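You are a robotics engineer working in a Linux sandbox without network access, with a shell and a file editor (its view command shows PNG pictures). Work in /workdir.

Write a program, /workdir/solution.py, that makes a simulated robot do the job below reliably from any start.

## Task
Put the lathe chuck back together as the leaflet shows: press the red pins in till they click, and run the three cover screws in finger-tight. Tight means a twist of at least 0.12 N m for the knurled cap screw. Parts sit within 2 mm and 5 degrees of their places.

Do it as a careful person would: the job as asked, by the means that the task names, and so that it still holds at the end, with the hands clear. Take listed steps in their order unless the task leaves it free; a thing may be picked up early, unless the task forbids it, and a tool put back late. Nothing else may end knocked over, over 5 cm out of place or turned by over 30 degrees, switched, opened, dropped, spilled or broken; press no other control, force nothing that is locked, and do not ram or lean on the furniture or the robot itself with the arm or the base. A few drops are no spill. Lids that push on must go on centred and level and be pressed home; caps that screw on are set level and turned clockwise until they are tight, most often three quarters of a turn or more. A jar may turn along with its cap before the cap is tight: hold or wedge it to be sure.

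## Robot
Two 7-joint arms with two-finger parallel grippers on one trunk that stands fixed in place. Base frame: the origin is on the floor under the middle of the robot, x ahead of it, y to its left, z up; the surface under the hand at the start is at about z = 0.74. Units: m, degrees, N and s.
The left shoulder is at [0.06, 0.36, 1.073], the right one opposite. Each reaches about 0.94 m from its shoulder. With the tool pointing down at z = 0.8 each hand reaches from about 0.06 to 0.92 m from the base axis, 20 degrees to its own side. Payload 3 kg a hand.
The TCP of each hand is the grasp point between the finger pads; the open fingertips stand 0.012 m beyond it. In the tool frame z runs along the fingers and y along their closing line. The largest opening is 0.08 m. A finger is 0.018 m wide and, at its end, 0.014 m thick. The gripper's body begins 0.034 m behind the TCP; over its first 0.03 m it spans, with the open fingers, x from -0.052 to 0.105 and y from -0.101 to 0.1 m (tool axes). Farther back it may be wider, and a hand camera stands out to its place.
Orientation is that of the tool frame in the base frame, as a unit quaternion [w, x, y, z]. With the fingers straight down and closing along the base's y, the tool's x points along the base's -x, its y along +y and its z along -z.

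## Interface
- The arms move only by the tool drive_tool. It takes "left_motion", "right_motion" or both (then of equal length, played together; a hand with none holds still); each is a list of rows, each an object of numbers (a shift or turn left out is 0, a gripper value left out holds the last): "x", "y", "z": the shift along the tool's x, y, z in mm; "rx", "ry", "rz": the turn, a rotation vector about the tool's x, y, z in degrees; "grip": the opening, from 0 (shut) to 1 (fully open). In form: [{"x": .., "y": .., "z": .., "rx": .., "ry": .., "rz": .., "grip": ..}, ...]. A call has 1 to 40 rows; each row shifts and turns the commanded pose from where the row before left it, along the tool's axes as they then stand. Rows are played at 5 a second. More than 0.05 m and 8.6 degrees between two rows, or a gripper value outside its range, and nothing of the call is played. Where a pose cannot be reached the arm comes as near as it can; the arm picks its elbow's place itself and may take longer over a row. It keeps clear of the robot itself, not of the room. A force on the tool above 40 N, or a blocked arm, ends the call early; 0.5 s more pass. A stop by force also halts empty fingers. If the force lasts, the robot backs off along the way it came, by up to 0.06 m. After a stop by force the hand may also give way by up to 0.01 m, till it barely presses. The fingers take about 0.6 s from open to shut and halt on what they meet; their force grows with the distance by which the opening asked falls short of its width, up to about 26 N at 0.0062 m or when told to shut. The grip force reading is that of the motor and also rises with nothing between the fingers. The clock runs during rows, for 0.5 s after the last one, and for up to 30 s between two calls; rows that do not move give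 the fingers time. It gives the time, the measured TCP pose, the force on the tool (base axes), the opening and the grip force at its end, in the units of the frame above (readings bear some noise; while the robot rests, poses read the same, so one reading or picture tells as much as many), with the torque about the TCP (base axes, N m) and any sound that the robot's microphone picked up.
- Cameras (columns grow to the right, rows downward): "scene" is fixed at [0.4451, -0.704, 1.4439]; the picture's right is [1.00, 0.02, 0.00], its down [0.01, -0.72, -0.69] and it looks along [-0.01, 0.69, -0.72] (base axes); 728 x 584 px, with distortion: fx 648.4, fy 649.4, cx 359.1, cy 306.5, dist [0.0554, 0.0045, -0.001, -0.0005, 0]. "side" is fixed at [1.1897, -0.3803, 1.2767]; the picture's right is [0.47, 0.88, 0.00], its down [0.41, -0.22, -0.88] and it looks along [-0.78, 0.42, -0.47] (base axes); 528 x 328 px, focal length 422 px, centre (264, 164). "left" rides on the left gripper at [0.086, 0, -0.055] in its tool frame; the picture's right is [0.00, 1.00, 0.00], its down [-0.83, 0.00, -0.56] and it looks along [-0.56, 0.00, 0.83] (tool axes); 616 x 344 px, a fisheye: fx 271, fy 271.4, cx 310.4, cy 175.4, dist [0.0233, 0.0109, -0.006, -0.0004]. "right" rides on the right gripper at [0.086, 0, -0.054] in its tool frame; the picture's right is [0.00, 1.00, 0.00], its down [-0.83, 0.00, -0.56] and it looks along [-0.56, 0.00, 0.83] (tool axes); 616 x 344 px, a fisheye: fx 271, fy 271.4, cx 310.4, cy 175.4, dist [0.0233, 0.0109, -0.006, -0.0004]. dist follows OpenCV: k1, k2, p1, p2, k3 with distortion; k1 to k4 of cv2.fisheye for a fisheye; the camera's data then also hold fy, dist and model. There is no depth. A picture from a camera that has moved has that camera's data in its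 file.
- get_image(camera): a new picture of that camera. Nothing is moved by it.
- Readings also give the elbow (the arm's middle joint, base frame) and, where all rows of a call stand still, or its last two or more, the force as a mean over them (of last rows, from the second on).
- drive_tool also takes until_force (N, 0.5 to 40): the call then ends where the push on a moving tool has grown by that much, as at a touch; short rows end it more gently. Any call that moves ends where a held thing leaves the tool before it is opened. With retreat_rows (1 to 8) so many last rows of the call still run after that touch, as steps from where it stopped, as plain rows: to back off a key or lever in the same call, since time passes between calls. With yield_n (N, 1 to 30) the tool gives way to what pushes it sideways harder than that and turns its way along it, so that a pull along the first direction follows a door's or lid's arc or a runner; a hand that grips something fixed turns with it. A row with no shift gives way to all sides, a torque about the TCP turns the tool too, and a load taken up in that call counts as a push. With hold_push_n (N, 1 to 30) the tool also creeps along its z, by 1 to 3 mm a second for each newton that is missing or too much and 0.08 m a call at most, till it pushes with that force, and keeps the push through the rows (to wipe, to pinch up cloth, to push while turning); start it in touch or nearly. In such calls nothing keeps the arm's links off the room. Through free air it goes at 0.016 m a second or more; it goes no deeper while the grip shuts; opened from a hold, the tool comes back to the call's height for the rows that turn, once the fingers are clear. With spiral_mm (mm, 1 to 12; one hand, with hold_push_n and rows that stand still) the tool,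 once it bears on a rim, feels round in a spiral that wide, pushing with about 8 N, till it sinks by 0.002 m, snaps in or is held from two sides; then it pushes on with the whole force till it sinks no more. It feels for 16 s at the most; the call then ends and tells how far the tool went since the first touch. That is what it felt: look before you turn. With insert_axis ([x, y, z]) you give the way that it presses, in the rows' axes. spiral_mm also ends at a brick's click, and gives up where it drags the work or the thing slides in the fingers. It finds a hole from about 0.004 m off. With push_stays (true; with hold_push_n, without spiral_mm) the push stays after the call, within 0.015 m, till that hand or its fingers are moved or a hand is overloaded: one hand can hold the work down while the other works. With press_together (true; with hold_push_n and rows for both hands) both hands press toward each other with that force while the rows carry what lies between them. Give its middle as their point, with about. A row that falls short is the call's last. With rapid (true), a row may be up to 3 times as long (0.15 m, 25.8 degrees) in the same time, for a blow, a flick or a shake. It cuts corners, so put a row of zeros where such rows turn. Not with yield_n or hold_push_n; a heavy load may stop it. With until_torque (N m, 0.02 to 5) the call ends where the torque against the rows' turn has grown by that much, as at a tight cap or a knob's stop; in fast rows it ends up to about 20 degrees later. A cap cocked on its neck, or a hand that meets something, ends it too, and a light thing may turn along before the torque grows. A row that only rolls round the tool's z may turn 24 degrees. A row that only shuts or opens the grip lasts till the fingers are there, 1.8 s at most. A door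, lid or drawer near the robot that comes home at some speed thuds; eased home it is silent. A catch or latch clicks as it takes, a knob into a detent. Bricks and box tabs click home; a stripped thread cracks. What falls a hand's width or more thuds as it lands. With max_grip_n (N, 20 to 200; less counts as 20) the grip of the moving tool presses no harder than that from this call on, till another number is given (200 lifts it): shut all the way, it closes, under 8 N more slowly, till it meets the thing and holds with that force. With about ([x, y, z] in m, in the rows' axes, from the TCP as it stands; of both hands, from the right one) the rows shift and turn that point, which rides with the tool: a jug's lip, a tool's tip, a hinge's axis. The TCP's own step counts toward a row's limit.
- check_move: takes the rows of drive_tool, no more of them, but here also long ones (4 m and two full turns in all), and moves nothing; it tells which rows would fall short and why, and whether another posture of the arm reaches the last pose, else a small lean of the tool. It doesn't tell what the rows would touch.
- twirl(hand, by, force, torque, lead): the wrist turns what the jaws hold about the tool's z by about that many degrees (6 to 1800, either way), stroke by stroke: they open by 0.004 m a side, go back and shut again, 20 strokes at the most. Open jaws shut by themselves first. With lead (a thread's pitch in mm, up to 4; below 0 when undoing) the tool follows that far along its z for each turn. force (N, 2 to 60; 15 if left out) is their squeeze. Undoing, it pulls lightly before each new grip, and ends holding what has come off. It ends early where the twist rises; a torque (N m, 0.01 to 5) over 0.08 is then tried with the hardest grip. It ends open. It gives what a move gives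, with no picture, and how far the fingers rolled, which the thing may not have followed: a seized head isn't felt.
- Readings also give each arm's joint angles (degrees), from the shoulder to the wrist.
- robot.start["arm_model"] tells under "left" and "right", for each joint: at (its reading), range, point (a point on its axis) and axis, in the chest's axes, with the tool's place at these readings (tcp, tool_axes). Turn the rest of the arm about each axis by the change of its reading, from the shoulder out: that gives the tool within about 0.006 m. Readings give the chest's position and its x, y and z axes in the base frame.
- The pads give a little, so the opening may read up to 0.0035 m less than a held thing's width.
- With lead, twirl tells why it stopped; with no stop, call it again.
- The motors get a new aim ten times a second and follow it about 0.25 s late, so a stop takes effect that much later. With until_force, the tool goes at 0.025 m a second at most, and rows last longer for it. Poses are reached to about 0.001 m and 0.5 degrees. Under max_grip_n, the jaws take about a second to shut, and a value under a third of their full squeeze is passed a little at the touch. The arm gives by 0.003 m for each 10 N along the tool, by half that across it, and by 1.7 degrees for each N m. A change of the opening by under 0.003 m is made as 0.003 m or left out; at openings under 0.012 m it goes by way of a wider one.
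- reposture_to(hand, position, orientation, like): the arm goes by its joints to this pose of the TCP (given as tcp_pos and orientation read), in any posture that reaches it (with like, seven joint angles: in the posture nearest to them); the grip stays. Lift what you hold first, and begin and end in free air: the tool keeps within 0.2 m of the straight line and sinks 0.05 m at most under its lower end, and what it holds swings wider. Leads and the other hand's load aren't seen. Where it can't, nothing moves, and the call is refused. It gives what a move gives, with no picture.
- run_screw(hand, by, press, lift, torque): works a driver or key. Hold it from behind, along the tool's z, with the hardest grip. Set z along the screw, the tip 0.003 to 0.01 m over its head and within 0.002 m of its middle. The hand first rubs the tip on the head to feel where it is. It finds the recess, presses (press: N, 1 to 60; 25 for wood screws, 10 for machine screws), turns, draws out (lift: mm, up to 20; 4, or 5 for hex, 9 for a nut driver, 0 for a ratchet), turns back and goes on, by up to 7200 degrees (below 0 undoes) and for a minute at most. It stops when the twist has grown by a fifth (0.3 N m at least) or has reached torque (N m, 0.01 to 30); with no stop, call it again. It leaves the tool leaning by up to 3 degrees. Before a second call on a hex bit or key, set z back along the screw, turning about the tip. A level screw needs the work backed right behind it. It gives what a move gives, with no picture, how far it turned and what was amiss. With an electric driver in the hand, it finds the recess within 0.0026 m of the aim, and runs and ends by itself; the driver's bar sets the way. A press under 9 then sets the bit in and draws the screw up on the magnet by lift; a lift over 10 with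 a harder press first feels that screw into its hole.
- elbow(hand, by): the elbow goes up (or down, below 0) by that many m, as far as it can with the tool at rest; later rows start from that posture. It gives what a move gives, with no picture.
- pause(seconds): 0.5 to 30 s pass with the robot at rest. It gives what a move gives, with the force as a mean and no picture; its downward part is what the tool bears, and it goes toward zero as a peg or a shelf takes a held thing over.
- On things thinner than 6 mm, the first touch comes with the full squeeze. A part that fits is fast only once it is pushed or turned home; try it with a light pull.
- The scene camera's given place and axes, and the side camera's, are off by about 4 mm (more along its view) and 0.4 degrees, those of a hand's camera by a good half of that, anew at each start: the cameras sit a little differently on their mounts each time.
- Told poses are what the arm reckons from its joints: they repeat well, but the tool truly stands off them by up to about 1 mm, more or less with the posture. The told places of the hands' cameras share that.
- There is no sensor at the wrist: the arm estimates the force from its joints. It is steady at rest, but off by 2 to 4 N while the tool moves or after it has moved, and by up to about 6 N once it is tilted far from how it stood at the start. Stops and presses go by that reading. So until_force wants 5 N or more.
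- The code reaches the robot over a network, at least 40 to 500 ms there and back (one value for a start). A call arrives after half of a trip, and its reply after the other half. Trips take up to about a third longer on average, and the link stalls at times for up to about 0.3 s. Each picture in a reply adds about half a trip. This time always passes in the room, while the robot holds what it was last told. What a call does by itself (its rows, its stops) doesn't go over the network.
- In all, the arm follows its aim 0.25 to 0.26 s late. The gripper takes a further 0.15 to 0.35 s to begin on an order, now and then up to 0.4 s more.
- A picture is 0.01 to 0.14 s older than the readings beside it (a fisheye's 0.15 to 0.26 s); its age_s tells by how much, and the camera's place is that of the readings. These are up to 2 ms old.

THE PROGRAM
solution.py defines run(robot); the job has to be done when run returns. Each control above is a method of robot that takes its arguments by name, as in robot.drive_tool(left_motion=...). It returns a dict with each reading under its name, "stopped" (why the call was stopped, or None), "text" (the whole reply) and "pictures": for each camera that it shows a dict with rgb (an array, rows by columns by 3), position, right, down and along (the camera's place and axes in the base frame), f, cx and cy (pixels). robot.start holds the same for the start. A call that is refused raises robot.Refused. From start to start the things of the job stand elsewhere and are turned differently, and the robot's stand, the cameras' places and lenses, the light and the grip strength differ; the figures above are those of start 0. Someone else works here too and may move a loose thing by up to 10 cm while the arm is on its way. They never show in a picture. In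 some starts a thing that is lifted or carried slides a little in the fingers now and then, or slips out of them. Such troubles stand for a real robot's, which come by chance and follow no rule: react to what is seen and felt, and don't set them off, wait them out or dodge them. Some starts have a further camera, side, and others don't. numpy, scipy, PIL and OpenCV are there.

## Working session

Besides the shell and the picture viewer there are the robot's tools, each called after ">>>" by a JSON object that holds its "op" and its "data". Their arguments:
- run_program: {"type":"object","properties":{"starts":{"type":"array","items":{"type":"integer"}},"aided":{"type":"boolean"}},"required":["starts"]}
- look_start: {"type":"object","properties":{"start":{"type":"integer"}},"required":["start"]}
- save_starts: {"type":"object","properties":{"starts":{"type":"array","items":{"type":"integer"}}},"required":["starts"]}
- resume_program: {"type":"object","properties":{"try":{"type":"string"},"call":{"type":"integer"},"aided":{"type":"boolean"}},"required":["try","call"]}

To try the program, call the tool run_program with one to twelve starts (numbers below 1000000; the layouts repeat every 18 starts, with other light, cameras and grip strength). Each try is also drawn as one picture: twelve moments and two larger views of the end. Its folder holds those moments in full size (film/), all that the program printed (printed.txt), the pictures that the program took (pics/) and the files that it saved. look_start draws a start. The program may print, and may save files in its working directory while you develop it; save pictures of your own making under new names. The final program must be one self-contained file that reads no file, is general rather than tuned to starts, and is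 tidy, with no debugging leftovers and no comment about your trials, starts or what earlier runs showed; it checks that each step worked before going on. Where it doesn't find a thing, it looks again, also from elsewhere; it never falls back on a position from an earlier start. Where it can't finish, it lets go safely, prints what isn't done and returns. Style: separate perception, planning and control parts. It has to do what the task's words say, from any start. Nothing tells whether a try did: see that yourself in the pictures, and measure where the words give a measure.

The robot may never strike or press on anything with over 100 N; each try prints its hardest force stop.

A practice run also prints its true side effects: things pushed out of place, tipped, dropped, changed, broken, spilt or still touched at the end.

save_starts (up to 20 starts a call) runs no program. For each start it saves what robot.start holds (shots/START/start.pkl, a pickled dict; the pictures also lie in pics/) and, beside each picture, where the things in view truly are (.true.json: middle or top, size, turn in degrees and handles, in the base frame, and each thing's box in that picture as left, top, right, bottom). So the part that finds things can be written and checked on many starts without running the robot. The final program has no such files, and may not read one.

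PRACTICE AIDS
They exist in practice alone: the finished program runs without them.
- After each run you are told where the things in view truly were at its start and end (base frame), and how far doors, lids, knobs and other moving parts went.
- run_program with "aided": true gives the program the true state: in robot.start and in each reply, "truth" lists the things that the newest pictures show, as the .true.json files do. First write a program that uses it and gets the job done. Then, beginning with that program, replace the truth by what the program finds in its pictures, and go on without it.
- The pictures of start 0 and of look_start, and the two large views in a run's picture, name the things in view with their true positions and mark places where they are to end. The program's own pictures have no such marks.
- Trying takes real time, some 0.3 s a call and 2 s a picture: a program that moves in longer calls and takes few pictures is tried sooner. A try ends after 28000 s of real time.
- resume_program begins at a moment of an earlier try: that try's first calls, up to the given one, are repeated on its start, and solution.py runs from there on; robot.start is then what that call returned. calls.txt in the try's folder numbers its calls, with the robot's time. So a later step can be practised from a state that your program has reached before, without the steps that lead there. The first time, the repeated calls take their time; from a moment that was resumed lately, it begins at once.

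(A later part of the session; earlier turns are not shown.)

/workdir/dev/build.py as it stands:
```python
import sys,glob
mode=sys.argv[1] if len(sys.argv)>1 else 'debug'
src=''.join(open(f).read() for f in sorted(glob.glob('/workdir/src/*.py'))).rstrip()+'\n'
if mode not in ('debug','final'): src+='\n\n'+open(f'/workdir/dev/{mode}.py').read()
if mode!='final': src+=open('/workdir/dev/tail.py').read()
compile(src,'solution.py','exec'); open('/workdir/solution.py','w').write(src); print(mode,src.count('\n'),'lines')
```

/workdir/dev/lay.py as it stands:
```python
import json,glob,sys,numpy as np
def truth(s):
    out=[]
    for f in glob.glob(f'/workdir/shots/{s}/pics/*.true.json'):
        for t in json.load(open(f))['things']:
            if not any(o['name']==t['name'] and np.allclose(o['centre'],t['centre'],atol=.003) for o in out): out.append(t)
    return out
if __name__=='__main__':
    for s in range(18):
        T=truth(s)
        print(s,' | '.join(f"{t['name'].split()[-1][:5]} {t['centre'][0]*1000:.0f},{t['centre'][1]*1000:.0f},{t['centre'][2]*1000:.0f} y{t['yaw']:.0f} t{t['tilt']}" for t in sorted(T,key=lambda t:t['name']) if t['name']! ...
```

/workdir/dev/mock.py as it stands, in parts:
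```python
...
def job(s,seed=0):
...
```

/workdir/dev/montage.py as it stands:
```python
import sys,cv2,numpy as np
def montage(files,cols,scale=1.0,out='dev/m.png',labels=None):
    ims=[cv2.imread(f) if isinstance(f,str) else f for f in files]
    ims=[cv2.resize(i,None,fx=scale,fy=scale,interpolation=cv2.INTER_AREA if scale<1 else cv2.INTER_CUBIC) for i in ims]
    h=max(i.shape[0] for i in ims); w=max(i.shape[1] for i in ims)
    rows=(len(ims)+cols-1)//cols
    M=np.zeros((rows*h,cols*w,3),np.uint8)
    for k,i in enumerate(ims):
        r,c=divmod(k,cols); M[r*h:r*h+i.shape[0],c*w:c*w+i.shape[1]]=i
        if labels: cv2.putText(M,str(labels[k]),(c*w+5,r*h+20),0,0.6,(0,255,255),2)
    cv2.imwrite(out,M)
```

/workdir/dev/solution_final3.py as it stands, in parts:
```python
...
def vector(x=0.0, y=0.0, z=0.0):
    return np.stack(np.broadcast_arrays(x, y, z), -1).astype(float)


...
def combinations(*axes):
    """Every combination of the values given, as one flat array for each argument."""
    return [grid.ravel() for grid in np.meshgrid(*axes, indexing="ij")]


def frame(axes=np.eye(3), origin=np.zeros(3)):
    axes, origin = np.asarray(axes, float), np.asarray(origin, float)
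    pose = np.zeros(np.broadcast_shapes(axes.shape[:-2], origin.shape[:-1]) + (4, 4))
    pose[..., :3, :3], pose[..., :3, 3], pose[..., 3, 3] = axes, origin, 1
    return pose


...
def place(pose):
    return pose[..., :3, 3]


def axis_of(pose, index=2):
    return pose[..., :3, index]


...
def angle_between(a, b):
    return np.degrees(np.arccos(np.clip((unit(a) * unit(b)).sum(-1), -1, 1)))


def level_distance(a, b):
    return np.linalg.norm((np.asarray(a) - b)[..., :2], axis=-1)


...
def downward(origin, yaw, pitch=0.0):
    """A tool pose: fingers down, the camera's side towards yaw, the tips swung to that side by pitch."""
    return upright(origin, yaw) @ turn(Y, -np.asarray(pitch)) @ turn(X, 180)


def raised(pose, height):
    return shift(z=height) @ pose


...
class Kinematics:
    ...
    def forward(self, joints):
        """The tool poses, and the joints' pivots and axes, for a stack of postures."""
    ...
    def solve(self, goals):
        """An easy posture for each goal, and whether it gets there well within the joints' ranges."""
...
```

```bash
cd /workdir && python dev/build.py final; cat dev/mock.py; cat dev/p4.py; sed -n 1,140p src/d_scene.py
```

```text
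final 2147 lines
from core import *
import os
class FakeRobot:
    class Refused(Exception): pass
    def __init__(s,st): s.start=st
def chucks():
    f='/workdir/dev/chucks.pkl'
    if not os.path.exists(f):
        C={}
        for s in range(18):
            V=[view(f'/workdir/shots/{s}/pics/000_{h}.png') for h in ('left','right')]; sc=Scene()
            sc.leaflet=find_leaflet(V,Chart(V,sc,TABLE)); p=find_chuck(V,sc); C[s]=None if p is None else np.round(place(p)); print(s,C[s],None if p is None else yaw_of(p))
        pickle.dump(C,open(f,'wb'))
    return pickle.load(open(f,'rb'))
def put(arm,pose,opening=80.):
    r=arm.link.reply; x,y,z,w=Rotation.from_matrix(pose[:3,:3]).as_quat(); r[arm.side+'_tcp_pos']=place(pose)/1000; r[arm.side+'_orientation']=[w,x,y,z]
    r[arm.side+'_joint angles']=arm.kinematics.solve(pose[None])[0][0]; r[arm.side+'_width']=opening/1000
def job(s,seed=0):
    rng=np.random.default_rng(seed+s); J=Job(FakeRobot(dict(start_of(s)))); sc=J.scene; c=chucks()[s%18]
    sc.chuck=upright(vector(20+50*round((c[0]-20)/50),50*round(c[1]/50),810)); T=truth(s); sc.back_wall=sc.chuck[0,3]+445
    for t in T:
        c=1000*np.array(t['centre']); n=t['name']
        if n=='leaflet': sc.leaflet=upright(vector(*c[:2],740),t['yaw']+90)
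        if n=='parts block': sc.block=upright(vector(*c[:2],740),t['yaw']+90)
    if sc.leaflet is None: sc.leaflet=upright(vector(900,150,740))
    sc.parts=[Part(PINION,p) for p in cradles(sc.block)]
    for t in T:
        c=1000*np.array(t['centre']); n=t['name']
        for k,sh in (('gear',GEAR),('ring',RING),('cover',COVER)):
            if k in n: sc.parts.append(Part(sh,upright(vector(*c[:2],740),t['yaw'])))
        for k,sh in (('retaining',PIN),('screw',SCREW)):
            if k in n:
                best=None
                for yaw in rng.permutation([0,90,180,270]):
                    p=lying(c,t['yaw']+yaw,t['tilt']-90)@shift(z=-sh.middle); pts=apply(p,np.vstack([r.point for r in sh.rims])); room=sc.clearance(pts).min()
                    if best is None or min(room,0)>best[0]: best=(min(room,0),p)
                sc.parts.append(Part(sh,settled(sc,sh,best[1])))
    g=Chart.GRID[::4,::4].reshape(-1,3)+TABLE*Z; g=g[(g[:,0]>290)&(g[:,0]<900)&(abs(g[:,1])<520)]; sc.free_table=g[sc.clearance(g+7*Z)>45]
    for a in J.arms: a.chuck=sc.chuck; put(a,downward(vector(400,470*a.sign,1050),180)); a.parked=True
    return J
if __name__=='__main__': print(chucks())
from mock import *
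LOG=[]
def travel(a,goal):
    if a.load:
        t=time.time(); w=J.planner.low_way(a,goal); t=time.time()-t
        if w:
            w=np.array(w); low=apply(w@a.load[1],a.load[0].skin)[...,2].min(1)-TABLE
            LOG.append('%s:n%d,h%d/%d,t%.1f'%(a.load[0].name[-3:],len(w),low.mean(),low.max(),t)); put(a,goal,a.opening); return
        LOG.append('%s:NONE'%a.load[0].name[-3:])
    st=J.planner.route(a,goal,[]); put(a,goal,a.opening); N.append(sum(j is not None for _,j in st))
for s in map(int,sys.argv[1:]):
    J=job(s,int(os.environ.get('SEED',0))); P=J.planner; sc=J.scene; out=[]; t00=time.time()
    for seat in J.seats:
        t0=time.time(); N=[]; msg=''; part=sc.easiest(seat.shape)
        try:
            for a in J.arms: a.load=None; put(a,downward(vector(400,470*a.sign,1050),180))
            arm=J.left if part.centre[1]>(150 if seat.shape in (PIN,SCREW) else 0) else J.right
            for k in range(4):
                V=[]
                for _ in range(2):
                    put(arm,arm.tool,80); t=P.viewpoints(arm,part.centre,V,(190,240) if isinstance(part.shape,Disc) else (140,180,230),[part])[0]; travel(arm,t); V.append(namedtuple('V','pose')(t@arm.mount))
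                g=plan_grasp(P,[arm,arm.other],part,seat)
                if g.arm is not arm: msg+='!'; travel(arm,downward(vector(400,470*arm.sign,1050),180)); arm=g.arm
                put(arm,arm.tool,g.opening); travel(arm,raised(g.tool,HOVER)); put(arm,raised(g.tool,15),g.width or 18); arm.load=part.shape,inverse(g.tool)@part.pose; sc.parts.remove(part)
                msg+=arm.side[0]+("" if g.width else "?")+('' if abs(angle_between(axis_of(g.tool),-Z))<1 else '%d'%angle_between(axis_of(g.tool),-Z))
                if g.direct: break
                t=plan_set_down(P,arm); travel(arm,raised(t,CARRY_HEIGHT)); part=Part(part.shape,t@arm.load[1]); msg+='v%d'%(90-angle_between(axis_of(part.pose),Z)); part.pose=lying(vector(*apply(part.pose,part.shape.head*Z)[:2],TABLE+part.shape.radius),yaw_of(part.pose,2))@shift(z=-part.shape.head) if isinstance(part.shape,Rod) else part.pose; arm.load=None; sc.parts.append(part)
            else: raise Setback('never direct')
            if seat.shape in (PIN,SCREW):
                offer,take=plan_meeting(P,arm,place(seat.pose(sc.chuck))); travel(arm,offer); msg+='z%d'%offer[2,3]; tk=arm.other; put(tk,tk.tool,24); T=offer@arm.load[1]@take; travel(tk,T@shift(z=-70)); put(tk,T,15)
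                tk.load=seat.shape,shift(z=HEAD_GRIP); arm.load=None; put(arm,offer@shift(z=-50),22); travel(arm,downward(vector(400,470*arm.sign,1050),180)); arm=tk
            if seat.shape is SCREW:
                yaw,stroke=plan_stroke(P,arm,seat); roll=yaw_of(seat.pose(arm.chuck))-yaw; msg+='s%d'%stroke
            else:
                c=placing_costs(P,arm,seat,arm.load[1][None])[0]
                if not np.isfinite(c).any(): raise Setback('no placing')
                roll=seat.rolls[c.argmin()]
            T=seat.pose(arm.chuck,seat.entry+5)@turn(Z,roll)@inverse(arm.load[1]); travel(arm,T)
            if seat.shape is SCREW and abs(wrap(yaw_of(T)-yaw))>1: msg+='YAW%d'%wrap(yaw_of(T)-yaw)
            put(arm,raised(T,25),seat.release_opening); arm.load=None; sc.parts.append(Part(seat.shape,seat.pose(sc.chuck),True)); travel(arm,downward(vector(400,470*arm.sign,1050),180))
        except Setback as e:
            msg+=' [%s %s at %s]'%(seat.angle,e,np.round(part.centre))
            if part in sc.parts: sc.parts.remove(part)
        out.append(msg+('*' if N and max(N)>1 else ''))
    print(s,' '.join(out),'t%.0f'%(time.time()-t00),'\n    ',' '.join(LOG),flush=True); LOG.clear()
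# ======================================================================================================
# Perception: what stands where on the table
# ======================================================================================================

class Part:
    """A part of the job, where it was last seen, and whether it has been put in its place."""

    def __init__(self, shape, pose, fitted=False):
        self.shape, self.pose, self.fitted = shape, pose, fitted

    @property
    def centre(self):
        return apply(self.pose, self.shape.middle * Z)


class Scene:
    """The chuck (from the middle of its rim), the parts block, the leaflet and the parts."""

    def __init__(self):
        self.chuck = self.block = self.leaflet = self.free_table = None
        self.back_wall = 900.0  # the x beyond which the bench's back and its shelves stand
        self.parts = []
        self.dismissed = []  # (shape, place) where a close look found no such part
        self.troubles = []  # places where fetching a part went wrong
        self.misses = []  # tool poses in which the fingers got no hold

    def loose(self, shape):
        return [part for part in self.parts if part.shape is shape and not part.fitted]

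    def trouble_with(self, part):
        return sum(level_distance(part.centre, spot) < 20 for spot in self.troubles)

    def easiest(self, shape):
        """The loose part of this kind that has given the least trouble and lies nearest to the chuck."""
        return min(self.loose(shape),
                   key=lambda part: (self.trouble_with(part), level_distance(part.centre, place(self.chuck))))

    def support(self, points):
        """The height of the table, chuck or block under the points."""
        height = np.full(np.shape(points)[:-1], TABLE)
        if self.chuck is not None:
            discs = [part for part in self.parts if part.fitted and isinstance(part.shape, Disc)]
            for part in [Part(CHUCK, self.chuck)] + discs:
                top = part.shape.top_at(level_distance(points, place(part.pose)))
                height = np.maximum(height, part.pose[2, 3] + top)
        if self.block is not None:
            local = apply(inverse(self.block), points)
            over = (np.abs(local[..., :2]) < np.array(BLOCK_SIZE) / 2).all(-1)
            height = np.where(over, TABLE + np.where(local[..., 0] > BLOCK_RISER, *BLOCK_STEPS[::-1]), height)
        return height

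    def clearance(self, points, ignore=()):
        """The distance from each point to the nearest thing that stands on the table, up to about 60 mm.
        Until the table has been seen, the leaflet may stand anywhere on its far side."""
        flat = points.reshape(-1, 3)
        room = np.minimum(self.back_wall - flat[:, 0], 200)
        if self.chuck is None:
            room = np.minimum(room, np.maximum(flat[:, 2] - TABLE - LEAFLET_SIZE[2], 450 - flat[:, 0]))
        for pose, extent, distance in self.obstacles(ignore):
            near = np.flatnonzero((flat[:, 2] < pose[2, 3] + extent + 60)
                                  & (np.abs(flat[:, :2] - place(pose)[:2]) < extent + 60).all(1))
            if len(near):
                room[near] = np.minimum(room[near], distance(apply(inverse(pose), flat[near])))
        return room.reshape(points.shape[:-1])

    def sight(self, eyes, target, ignore=()):
        """How far the line of sight from each eye to the target keeps from the things on the table."""
        line = target + np.linspace(0.06, 0.7, 22)[:, None] * (eyes - target)[..., None, :]
        return self.clearance(line, ignore).min(-1)

    def over_chuck(self, point, margin=0.0):
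        return self.chuck is not None and level_distance(point, place(self.chuck)) < RIM_RADIUS + margin

    def obstacles(self, ignore):
        if self.chuck is not None:
            yield self.chuck, PLATE_RADIUS, chuck_distance
        if self.block is not None:
            yield self.block, BLOCK_SIZE[1], block_distance
        if self.leaflet is not None:
            yield self.leaflet, LEAFLET_SIZE[2], leaflet_distance
        for part in self.parts:
            if part not in ignore:
                yield part.pose, max(part.shape.radius, part.shape.tip), part.shape.distance


def chuck_distance(points):
    clamps = [box_distance(apply(turn(Z, -angle), points), (RIM_RADIUS, -8, PLATE_TOP), (97, 8, PLATE_TOP + 12))
              for angle in SCREW_ANGLES]
    return np.min(clamps + [tube_distance(points, -RIM_HEIGHT, PLATE_TOP, PLATE_RADIUS),
                            tube_distance(points, PLATE_TOP, CAVITY_FLOOR, RIM_RADIUS),
                            tube_distance(points, PLATE_TOP, 0, RIM_RADIUS, CAVITY_RADIUS),
                            tube_distance(points, PLATE_TOP, HUB_TOP, HUB_RADIUS)], 0)


def block_distance(points):
    x, y = np.array(BLOCK_SIZE) / 2
    rails = [box_distance(points, (-69, side - 11, 0), (-38, side + 11, RAIL_HEIGHT)) for side in CRADLE_PLACES]
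    return np.min(rails + [box_distance(points, (-x, -y, 0), (x, y, BLOCK_STEPS[0])),
                           box_distance(points, (BLOCK_RISER, -y, 0), (x, y, BLOCK_STEPS[1]))], 0)


def leaflet_distance(points):
    """The margin shrinks towards the leaflet's foot, so that fingertips may get at a part that lies against it."""
    half, height = LEAFLET_SIZE[0] / 2, LEAFLET_SIZE[2]
    off_face = ((np.abs(points[:, 0]) - half) * height + points[:, 2] * half) / np.hypot(half, height)
    margin = np.interp(points[:, 2], (0, 40), (-4, 2))
    return np.max([off_face, np.abs(points[:, 1]) - LEAFLET_SIZE[1] / 2, points[:, 2] - height], 0) - margin


def hull_mask(view, points):
    mask = np.zeros(view.rgb.shape[:2], np.uint8)
    cv2.fillConvexPoly(mask, cv2.convexHull(view.project(points).round().astype(np.int32)), 1)
    return mask


def hidden_mask(view, scene):
    """Where the fingers, the leaflet and the chuck's body hide the table in a picture."""
    rows, columns = np.indices(view.rgb.shape[:2])
    tip = view.project(apply(view.tool, vector(PAD_HALF, view.opening / 2 - 6, FINGERTIP + 4)))
    mask = ((rows > tip[1]) & (np.abs(columns - view.centre[0]) > tip[0] - view.centre[0])).astype(np.uint8)
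    if scene.chuck is not None:
        rim = (RIM_RADIUS + 3) * heading(np.arange(0, 360, 10))
        mask |= hull_mask(view, apply(scene.chuck, np.vstack([rim + 2 * Z, rim + (PLATE_TOP + 12) * Z])))
    if scene.leaflet is not None:
        depth, width, height = LEAFLET_SIZE
        up, side = combinations(np.linspace(0, 1, 8), (-1, 1))
        for along in np.linspace(-width / 2 + 17, width / 2 - 17, 11):
            mask |= hull_mask(view, apply(scene.leaflet, np.vstack(
                [vector(side * (depth / 2 * (1 - up) + 5), along + end, up * (height + 6)) for end in (-23, 23)])))
    return mask


class Chart:
    """The views laid together as seen from straight above, and how far each cell looks like each kind of surface."""
    CELL = 2.5
    GRID = vector(*np.meshgrid(np.arange(150, 1150, CELL), np.arange(-720, 720, CELL), indexing="ij"))

    def __init__(self, views, scene, height):
        self.points = self.GRID + vector(z=height)
        total, weights = 0, 1e-6
```

```bash
cd /workdir; cmp solution.py dev/solution_final3.py && echo "solution.py = final3"; ls runs/042_start14406/pics; cat dev/tail.py; ls runs/*/rec.pkl | wc -l; ls runs/*/log.txt | wc -l
```

```text
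solution.py = final3
530_scene.json
530_scene.png
531_right.json
531_right.png
532_side.json
532_side.png


# ---- development hooks (not in the final program) ----
import pickle as _pk, time as _time, traceback as _tb
_REC={'views':[],'fits':[]}; _LOG=[]; _DEPTH=[0]; _LINK=[None]
np.set_printoptions(precision=2,suppress=True,linewidth=200)
def log(*a):
    t=_LINK[0].reply.get('time',0) if _LINK[0] else 0
    _LOG.append('%6.1f '%t+' '.join(str(round(float(x),2)) if isinstance(x,(float,np.floating)) else str(x) for x in a))
def _flush():
    open('log.txt','w').write('\n'.join(_LOG)+'\n'); _pk.dump(_REC,open('rec.pkl','wb'))
_N=[0]
_call=Link.call
def _lcall(self,tool,**kw):
    _LINK[0]=self; _N[0]+=1
    try: r=_call(self,tool,**kw)
    except Setback as e: log('#%d'%_N[0],'REFUSED',tool,kw if tool!='drive_tool' else '',e); raise
    side=kw.get('hand') or ('left' if 'left_motion' in kw else 'right'); rows=kw.get(side+'_motion',[])
    opt={k:v for k,v in kw.items() if k not in ('left_motion','right_motion','hand','position','orientation','like','insert_axis')}
    import re
    extra=[re.sub(r'stopped in row (\d+) \(\w+ hand\): the (force on the tool changed|torque).*',r'STOP\1',l)[:200] for l in r['text'].split('\n') if l and not l.startswith(('left_','right_','time','chest','left joints','right joints','stops so far'))]
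    log(' #%d'%_N[0],side[0],'J' if tool!='drive_tool' else 'g' if 'grip' in rows[0] else 'm%d'%len(rows),np.round(1000*np.array(r[side+'_tcp_pos']),1),'F',np.round(r[side+'_force'],1),'w',1000*r[side+'_width'],np.round(r[side+'_joint angles']).astype(int) if tool!='drive_tool' else 'j7 %d'%r[side+'_joint angles'][6],' '.join('%s=%s'%(k[-6:],v) for k,v in opt.items()),' | '.join(extra))
    return r
Link.call=_lcall
_TRUTH=[None]
def _look(self):
    r=self.link.robot.get_image(camera=self.side); _TRUTH[0]=r.get('truth')
    v=View(r['pictures'][self.side],self.tool,self.mount,self.opening); _REC['views'][-1]['load']=self.load and (self.load[0].name,self.load[1]); return v
Arm.look=_look
_View=View.__init__
def _vinit(self,picture,tool,mount,opening):
    _View(self,picture,tool,mount,opening); _N[0]+=1; self.id=len(_REC['views'])
    _REC['views'].append(dict(call=_N[0],tool=tool,opening=opening,told=np.array([picture[k] for k in ('right','down','along','position')]),truth=_TRUTH[0]))
View.__init__=_vinit
def _wrapfit(fn):
    def f(shape,views,guess,spread,*a,**k):
        _DEPTH[0]+=1
        try: r=fn(shape,views,guess,spread,*a,**k)
        finally: _DEPTH[0]-=1
        if _DEPTH[0]==0:
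            g=np.array(guess); one=g if g.ndim==2 else None
            _REC['fits'].append(dict(fn=fn.__name__,shape=shape.name,views=[(v.id,v.tool,v.mount,v.opening) for v in views],guess=g,spread=spread,a=a,k=k,pose=r.pose,score=r.score))
            log('FIT%d'%(len(_REC['fits'])-1),shape.name,'pics',[_REC['views'][v.id]['call'] for v in views],'at',place(r.pose),'axis',axis_of(r.pose),'score',r.score,'moved' if one is not None else '',difference(one,r.pose) if one is not None else '')
        return r
    return f
fit_shape=_wrapfit(fit_shape); best_fit=_wrapfit(best_fit)
_sb=Setback.__init__
def _sbinit(self,*a): _sb(self,*a); log('SETBACK',*a)
Setback.__init__=_sbinit
_run=run
def run(robot):
    t=_time.process_time()
    try: _run(robot)
    except Exception: log(_tb.format_exc()); print(_tb.format_exc()[-900:])
    finally:
        _flush(); print('cpu %.0f'%(_time.process_time()-t),'calls',_N[0],'pics',len(_REC['views']))
_hh=Job.head_height
def _height(self,arm,seat,yaw):
    h=_hh(self,arm,seat,yaw); log('NOTE height',h); return h
Job.head_height=_height
_rel=Arm.release
def _release(self,o):
    t=_rel(self,o)
    if sys._getframe(1).f_code.co_name=='tighten': log('NOTE twist',t,sys._getframe(1).f_locals['length'])
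    return t
import sys
Arm.release=_release
_lw=Planner.low_way
def _lowway(self,arm,goal):
    t=_time.process_time(); w=_lw(self,arm,goal)
    log('CARRY',arm.load[0].name,'to',place(goal),'n',len(w),'z',np.array([p[2,3] for p in w[::4]]).round().astype(int),'cpu',_time.process_time()-t); return w
Planner.low_way=_lowway
_ir=Link.in_reach
def _inreach(self,**m):
    ok=_ir(self,**m)
    if not ok: log('CARRY NOT IN REACH',self.robot.check_move(**m)['text'][:400].replace('\n',' | '))
    return ok
Link.in_reach=_inreach
93
93
```

View /workdir/runs/042_start14406/film.png

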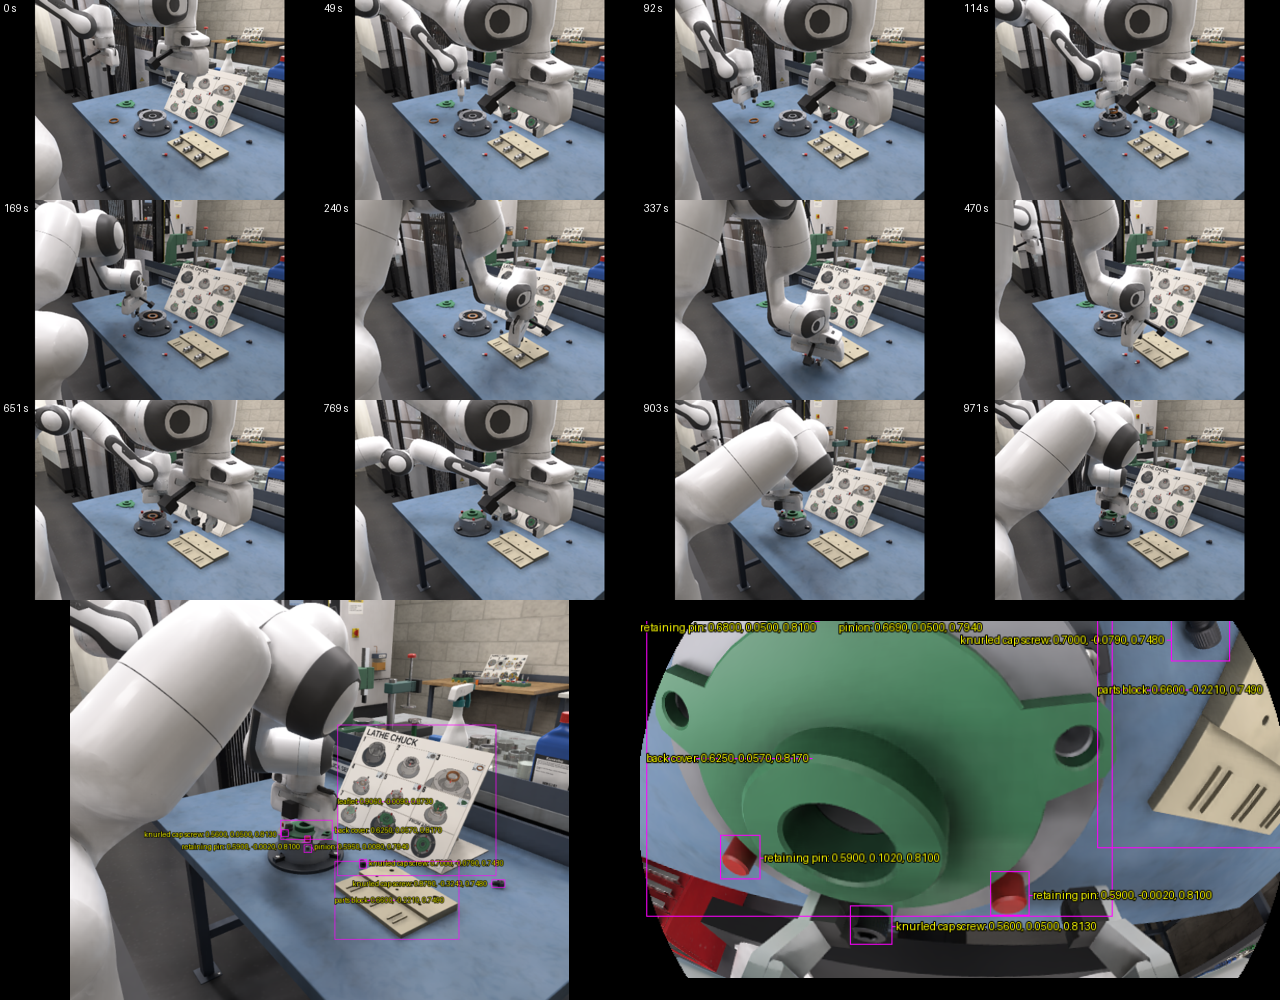

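```bash
cd /workdir/dev && cat core.py | head -30; cat > p11.py <<'E'
from mock import *
J=job(6); a=J.right; K=a.kinematics; sc=J.scene; P=J.planner
S=np.array([-0.7,48.0,41.3,97.6,-32.1,54.8,-135.8]); print('FK stop',place(K.forward(S[None])[0][0]).round(1))
target=vector(700,-79,748)
yaw,pitch,dist=combinations(np.arange(0,360,30),(-22,0,18,34),(140,180,230))
tools=downward(np.zeros(3),yaw,pitch); cams=tools@a.mount; eyes=target-dist[:,None]*axis_of(cams); tools=frame(origin=eyes-place(cams))@tools
out=[]
for up in (0,25,50,80,130):
    G,ok=K.solve(raised(tools,up))
    for i in np.flatnonzero(ok):
        t=np.linspace(0.02,2,200); st=S-t[:,None]*(G[i]-S); T=K.forward(st)[0]
        e=level_distance(place(T),vector(560,50,0))+5*angle_between(axis_of(T),-Z); k=e.argmin()
        out.append((e[k],up,yaw[i],pitch[i],dist[i],t[k],place(T[k]),st[k],G[i],T[k],raised(tools[i],up)))
out.sort(key=lambda o:o[0])
np.set_printoptions(precision=1,suppress=True,linewidth=200)
for o in out[:6]: print('err %.1f up %d yaw %d pitch %d dist %d t %.2f'%o[:6],o[6],'start',o[7],'goal',o[8],place(o[10]))
o=out[0]; easy=K.solve(o[9][None])[0][0]; print('easy',easy)
for name,s in (('true',o[7]),('easy',easy)):
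    T=K.forward(np.linspace(s,o[8],12))[0]; print(name,place(T)[:,2])
E
python p11.py
```

```text
"""Loads src/*.py into one namespace for offline tests."""
import glob,json,sys,time
sys.path.insert(0,'/workdir/dev')
for _f in sorted(glob.glob('/workdir/src/*.py')): exec(compile(open(_f).read(),_f,'exec'))
from montage import montage
from lay import truth
np.set_printoptions(precision=2,suppress=True,linewidth=200)
def told_camera_pose(picture):
    u, _, v = np.linalg.svd(np.array([picture["right"], picture["down"], picture["along"]], float).T)
    return frame(u @ v, 1000 * np.array(picture["position"]))
def pic(f):
    d=json.load(open(f[:-4]+'.json')); d['rgb']=cv2.imread(f)[...,::-1].copy(); return d
import pickle,functools
@functools.cache
def start_of(s): return pickle.load(open(f'/workdir/shots/{s}/start.pkl','rb'))
@functools.cache
def told_mount(s,h):
    st=start_of(s); q=st[h+'_orientation']; T=frame(Rotation.from_quat([*q[1:],q[0]]).as_matrix(),1000*np.array(st[h+'_tcp_pos']))
    return inverse(T)@told_camera_pose(st['pictures'][h])
@functools.cache
def true_mount(s,h): return calibrate_mount([view(f'/workdir/shots/{s}/pics/000_{h}.png',cal=False)]).pose
def view(f,opening=80.,cal=True):
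    import re
    s=int(re.search(r'(?:shots/|_start)(\d+)/',f).group(1)); h='left' if 'left' in f.split('/')[-1] else 'right'; p=pic(f)
    v=View(p,told_camera_pose(p)@inverse(told_mount(s,h)),true_mount(s,h) if cal else told_mount(s,h),opening); v.file=f; return v
COL={0:(255,255,255),1:(0,255,255),2:(255,0,255),3:(255,255,0),4:(0,0,255),5:(0,255,0),6:(0,128,255)}
def overlay(v,items,size=360,margin=12,gamma=.75,box=None):
    """items: (shape,pose) list; crops around the first"""
    pts=[];cols=[]
    for k,(sh,po) in enumerate(items):
FK stop [584.5  15.7 827.7]
err 10.2 up 25 yaw 120 pitch 34 dist 180 t 0.20 [557.7  50.4 839.4] start [  -1.6   47.7   47.   101.5  -43.5   52.6 -174.8] goal [ 3.8 49.4 12.7 78.1 25.  66.1 60.2] [ 719.9 -113.5  860.1]
err 10.3 up 50 yaw 120 pitch 34 dist 140 t 0.20 [558.1  49.5 841.1] start [  -1.6   47.4   47.   101.5  -43.4   52.8 -174.7] goal [ 3.7 50.8 12.9 77.8 24.8 65.  59.7] [ 720.  -113.7  845.1]
err 10.6 up 80 yaw 120 pitch 34 dist 140 t 0.19 [558.5  49.6 837. ] start [  -1.6   48.    46.7  101.3  -42.9   52.5 -173. ] goal [ 3.8 48.  12.5 78.3 25.2 67.2 60.7] [ 720.  -113.7  875.1]
err 10.8 up 50 yaw 300 pitch -22 dist 140 t 0.27 [558.6  50.1 843.1] start [  -3.2   48.8   49.2  101.   -45.    54.3 -142.2] goal [   8.6   44.9   11.7   85.1   15.9   56.6 -112.1] [708.3 -93.4 857.5]
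err 10.9 up 0 yaw 120 pitch 34 dist 180 t 0.20 [558.4  48.8 842.2] start [  -1.6   47.2   46.9  101.6  -43.4   52.9 -174.7] goal [ 3.7 51.9 13.  77.6 24.7 64.3 59.4] [ 719.9 -113.5  835.1]
err 11.0 up 0 yaw 120 pitch 34 dist 230 t 0.19 [558.2  50.2 835.9] start [  -1.6   48.2   46.8  101.2  -42.9   52.3 -173. ] goal [ 3.9 47.  12.5 78.3 25.3 68.  61. ] [ 719.8 -113.3  885.1]
easy [  26.4   36.    14.2  103.8  -12.5   43.3 -192.6]
true [839.4 832.3 826.9 823.3 821.4 821.3 823.  826.5 831.9 839.3 848.6 860.1]
easy [839.4 838.9 838.8 838.9 839.5 840.5 842.1 844.3 847.1 850.7 855.  860.1]
```

```bash
cd /workdir && grep -h "was stopped" runs/0[2-4]*/printed.txt | cut -c1-150 | sort | uniq -c; grep -l "was stopped" runs/*/printed.txt
```

```text
      1 Setback with the cover: a move of the left hand was stopped: stopped in row 5 (left hand): the held thing left the tool; the commanded pose is now the
      1 Setback with the pinion: a move of the left hand was stopped: stopped (left hand): the arm was blocked; the commanded pose is now the measured one.
      1 Setback with the pinion: a move of the right hand was stopped: stopped in row 2 (right hand): the force on the tool passed its limit at 58 N (the read
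      2 Setback with the red pin: a move of the left hand was stopped: stopped in row 2 (left hand): the held thing left the tool; the commanded pose is now t
      1 Setback with the screw: a move of the right hand was stopped: stopped (left hand): the held thing left the tool; the commanded pose is now the measure
      1 Setback with the screw: a move of the right hand was stopped: stopped (right hand): the force on the tool passed its limit at 119 N (the readings are 
      1 Setback with the thrust ring: a move of the left hand was stopped: stopped (left hand): the held thing left the tool; the commanded pose is now the me
      1 Setback with the thrust ring: a move of the left hand was stopped: stopped in row 5 (left hand): the held thing left the tool; the commanded pose is n
runs/020_start5/printed.txt
runs/021_start10/printed.txt
runs/021_start17/printed.txt
runs/021_start6/printed.txt
runs/022_start1801/printed.txt
runs/022_start1805/printed.txt
runs/022_start1807/printed.txt
runs/038_start10801/printed.txt
runs/041_start14406/printed.txt
```

```bash
cd /workdir && cat > solution.py <<'E'
def run(robot):
    print(robot.start["text"])
E
grep -n "HEAD_GRIP" src/*.py | head -4
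```

```text
src/g_grasps.py:5:HOVER, HEAD_GRIP, PINION_GRIP = 45.0, 14.0, 6.0
src/g_grasps.py:227:    offers, takes = downward(spots, 90 * holder.sign + yaw, -45), shift(z=-HEAD_GRIP) @ turn(Z, flip)
src/g_grasps.py:240:    tools = downward(place(seat.pose(planner.scene.chuck)) + (HEAD_GRIP + 2) * Z, yaws)
src/i_job.py:258:        held = inverse(taker.tool) @ offered @ take @ shift(z=HEAD_GRIP)
```

>>> {"op": "resume_program", "data": {"try": "041_start14406", "call": 474}}

```text
start 14406: the program ran to its end; ended at 968 s after 0 calls; force stops 2, the hardest at 40 N; side effects: none; picture: runs/043_start14406/film.png
truly, at the start (base frame, m): scroll gear middle [0.678, 0.209, 0.752], turned 56.0 degrees; thrust ring middle [0.487, 0.233, 0.744], turned -150.0 degrees; back cover middle [0.663, 0.407, 0.75], turned 126.0 degrees; pinion middle [0.618, -0.155, 0.761], turned -92.0 degrees; pinion middle [0.616, -0.22, 0.761], turned -92.0 degrees; pinion middle [0.614, -0.285, 0.761], turned -92.0 degrees; retaining pin middle [0.457, 0.046, 0.746], turned -94.0 degrees; knurled cap screw middle [0.741, 0.017, 0.748], turned -176.0 degrees; retaining pin middle [0.522, -0.179, 0.746], turned 140.0 degrees; knurled cap screw middle [0.879, -0.324, 0.748], turned 141.0 degrees; retaining pin middle [0.771, -0.073, 0.746], turned -10.0 degrees; knurled cap screw middle [0.7, -0.079, 0.748], turned 57.0 degrees; parts block middle [0.66, -0.221, 0.749], turned -92.0 degrees
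truly, at the end (base frame, m): scroll gear middle [0.62, 0.05, 0.786], turned 146.0 degrees; thrust ring middle [0.62, 0.05, 0.802], turned 119.0 degrees; back cover middle [0.624, 0.058, 0.817], turned 150.0 degrees; pinion middle [0.595, 0.093, 0.794], turned -150.0 degrees; pinion middle [0.595, 0.008, 0.794], turned -30.0 degrees; pinion middle [0.669, 0.05, 0.794], turned 90.0 degrees; retaining pin middle [0.59, 0.102, 0.81], turned 71.0 degrees; knurled cap screw middle [0.56, 0.05, 0.813], turned -74.0 degrees; retaining pin middle [0.68, 0.05, 0.81], turned 152.0 degrees; knurled cap screw middle [0.879, -0.324, 0.748], turned 141.0 degrees; retaining pin middle [0.59, -0.002, 0.81], turned 86.0 degrees; knurled cap screw middle [0.7, -0.079, 0.748], turned 57.0 degrees; parts block middle [0.66, -0.221, 0.749], turned -92.0 degrees; leaflet middle [0.906, -0.009, 0.873], turned -88.0 degrees
time: 968.1
left_tcp_pos: [0.3999, 0.4701, 1.05]
left_orientation: [-0.001, 0.001, 1.0, 0.0]
left_force: [0.1, -1.0, -0.4]
left_ft_torque: [-0.01, -0.06, 0.07]
left_width: 0.0216
left_grip_force: 0.1
left_joint angles: [-7.6, -33.4, -10.0, 153.7, -6.3, 59.5, -12.8]
left_elbow: [-0.0468, 0.3598, 1.3824]
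right_tcp_pos: [0.5595, 0.0495, 0.8882]
right_orientation: [0.0, 0.951, 0.308, 0.001]
right_force: [0.6, 0.1, 3.9]
right_ft_torque: [-0.06, 0.06, 0.18]
right_width: 0.0799
right_grip_force: 0.1
right_joint angles: [-13.2, 53.0, 63.4, 101.7, -54.2, 61.7, -145.6]
right_elbow: [0.3441, -0.351, 1.234]
right joints allow a turn about the tool's z of: [330.0, -70.0]
chest position: [0.0, -0.0002, 1.0731]
chest axes: [[1.0, 0.0, 0.0], [0.0, 1.0, 0.0], [0.0, 0.0, 1.0]]
stops so far: 2, the hardest at 40 N
```

```bash
cd /workdir && python dev/build.py final
```

```text
final 2147 lines
```

```bash
cd /workdir/dev && cat > p12.py <<'E'
from mock import *
J=job(6); a=J.right; K=a.kinematics; sc=J.scene; P=J.planner
np.set_printoptions(precision=1,suppress=True,linewidth=200)
A=np.array([-13.2, 53.0, 63.4, 101.7, -54.2, 61.7, -145.6]); S=np.array([-0.7,48.0,41.3,97.6,-32.1,54.8,-135.8])
TA=K.forward(A[None])[0][0]; print('FK start',place(TA),'easy',K.solve(TA[None])[0][0])
print('extrapolated'); t=np.linspace(0,3,13); T=K.forward(A+t[:,None]*(S-A))[0]
for ti,Ti in zip(t,T): print('%.2f'%ti,place(Ti),axis_of(Ti).round(2)*100,A+ti*(S-A))
for target in (vector(700,-79,748),vector(879,-324,748)):
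  yaw,pitch,dist=combinations(np.arange(0,360,30),(-22,0,18,34),(140,180,230))
  tools=downward(np.zeros(3),yaw,pitch); cams=tools@a.mount; eyes=target-dist[:,None]*axis_of(cams); tools=frame(origin=eyes-place(cams))@tools
  out=[]
  for up in (0,25,50,80,130):
    G,ok=K.solve(raised(tools,up))
    for i in np.flatnonzero(ok):
        d=G[i]-A; t=(S-A)@d/(d@d); out.append((np.linalg.norm(S-A-t*d),up,yaw[i],pitch[i],dist[i],t,G[i],raised(tools[i],up)))
  out.sort(key=lambda o:o[0])
  for o in out[:4]: print('res %.1f up %d yaw %d pitch %d dist %d t %.2f'%o[:6],o[6],place(o[7]),'z',place(K.forward(np.linspace(A,o[6],9))[0])[:,2])
E
python p12.py
```

```text
FK start [559.8  49.5 888.1] easy [  25.4   30.4   15.1  105.2  -10.7   45.6 -169.8]
extrapolated
0.00 [559.8  49.5 888.1] [   0.    0. -100.] [ -13.2   53.    63.4  101.7  -54.2   61.7 -145.6]
0.25 [561.4  42.6 867. ] [  -5.   -1. -100.] [ -10.1   51.8   57.9  100.7  -48.7   60.  -143.2]
0.50 [566.   34.5 849.8] [  -9.   -2. -100.] [  -6.9   50.5   52.3   99.7  -43.2   58.2 -140.7]
0.75 [573.7  25.5 836.7] [-12.  -2. -99.] [  -3.8   49.2   46.8   98.6  -37.6   56.5 -138.2]
1.00 [584.5  15.7 827.7] [-13.  -1. -99.] [  -0.7   48.    41.3   97.6  -32.1   54.8 -135.8]
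1.25 [598.2   5.5 822.9] [-14.   1. -99.] [   2.4   46.8   35.8   96.6  -26.6   53.1 -133.4]
1.50 [614.6  -5.  822.5] [-13.   2. -99.] [   5.6   45.5   30.2   95.5  -21.    51.3 -130.9]
1.75 [633.4 -15.8 826.7] [-11.   4. -99.] [   8.7   44.2   24.7   94.5  -15.5   49.6 -128.5]
2.00 [654.2 -26.8 835.5] [ -8.   7. -99.] [  11.8   43.    19.2   93.5  -10.    47.9 -126. ]
2.25 [676.4 -37.9 849.2] [ -4.  10. -99.] [  14.9   41.8   13.7   92.5   -4.5   46.2 -123.6]
2.50 [699.5 -49.1 867.8] [  2.  12. -99.] [  18.1   40.5    8.1   91.4    1.    44.4 -121.1]
2.75 [722.8 -60.4 891.3] [  8.  15. -99.] [  21.2   39.2    2.6   90.4    6.6   42.7 -118.7]
3.00 [745.8 -72.  919.7] [ 15.  18. -97.] [  24.3   38.    -2.9   89.4   12.1   41.  -116.2]
res 2.8 up 50 yaw 330 pitch 0 dist 140 t 0.43 [  17.2   40.3    8.2   92.    -7.1   48.2 -121.8] [694.1 -75.6 859.4] z [888.1 861.4 841.  827.  819.6 819.  825.3 838.8 859.4]
res 2.9 up 25 yaw 330 pitch 0 dist 140 t 0.43 [  17.4   42.8    7.9   91.7   -7.5   46.  -121.6] [694.1 -75.6 834.4] z [888.1 859.4 836.5 819.6 808.9 804.8 807.5 817.3 834.4]
res 3.6 up 0 yaw 330 pitch 0 dist 140 t 0.42 [  17.7   45.4    7.6   91.2   -7.8   43.9 -121.4] [694.1 -75.6 809.4] z [888.1 857.4 831.9 812.1 798.2 790.6 789.6 795.8 809.4]
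res 3.7 up 80 yaw 330 pitch 0 dist 140 t 0.43 [  17.    37.5    8.5   91.8   -6.7   51.1 -122. ] [694.1 -75.6 889.4] z [888.1 863.9 846.5 836.  832.4 836.  846.7 864.5 889.4]
res 13.0 up 130 yaw 330 pitch 18 dist 140 t 0.39 [   6.5   46.7   -2.1   73.   -12.2   46.1 -137.4] [ 856.9 -311.2  934.3] z [888.1 859.7 839.2 827.7 826.3 835.9 856.9 889.8 934.3]
res 13.2 up 80 yaw 330 pitch 18 dist 140 t 0.38 [   6.8   50.8   -2.8   73.3  -12.3   41.7 -136.4] [ 856.9 -311.2  884.3] z [888.1 855.6 829.9 812.3 804.1 806.5 820.2 846.1 884.3]
res 13.7 up 50 yaw 330 pitch 18 dist 140 t 0.38 [   7.    53.7   -3.1   72.8  -12.4   39.4 -135.9] [ 856.9 -311.2  854.3] z [888.1 853.2 824.4 803.1 790.8 788.7 798.2 819.9 854.3]
res 14.2 up 80 yaw 330 pitch 18 dist 180 t 0.38 [   6.1   49.8   -2.2   69.4  -11.7   46.6 -138.1] [ 866.6 -316.9  922.7] z [888.1 858.8 837.  823.9 820.7 828.5 847.9 879.3 922.7]
```

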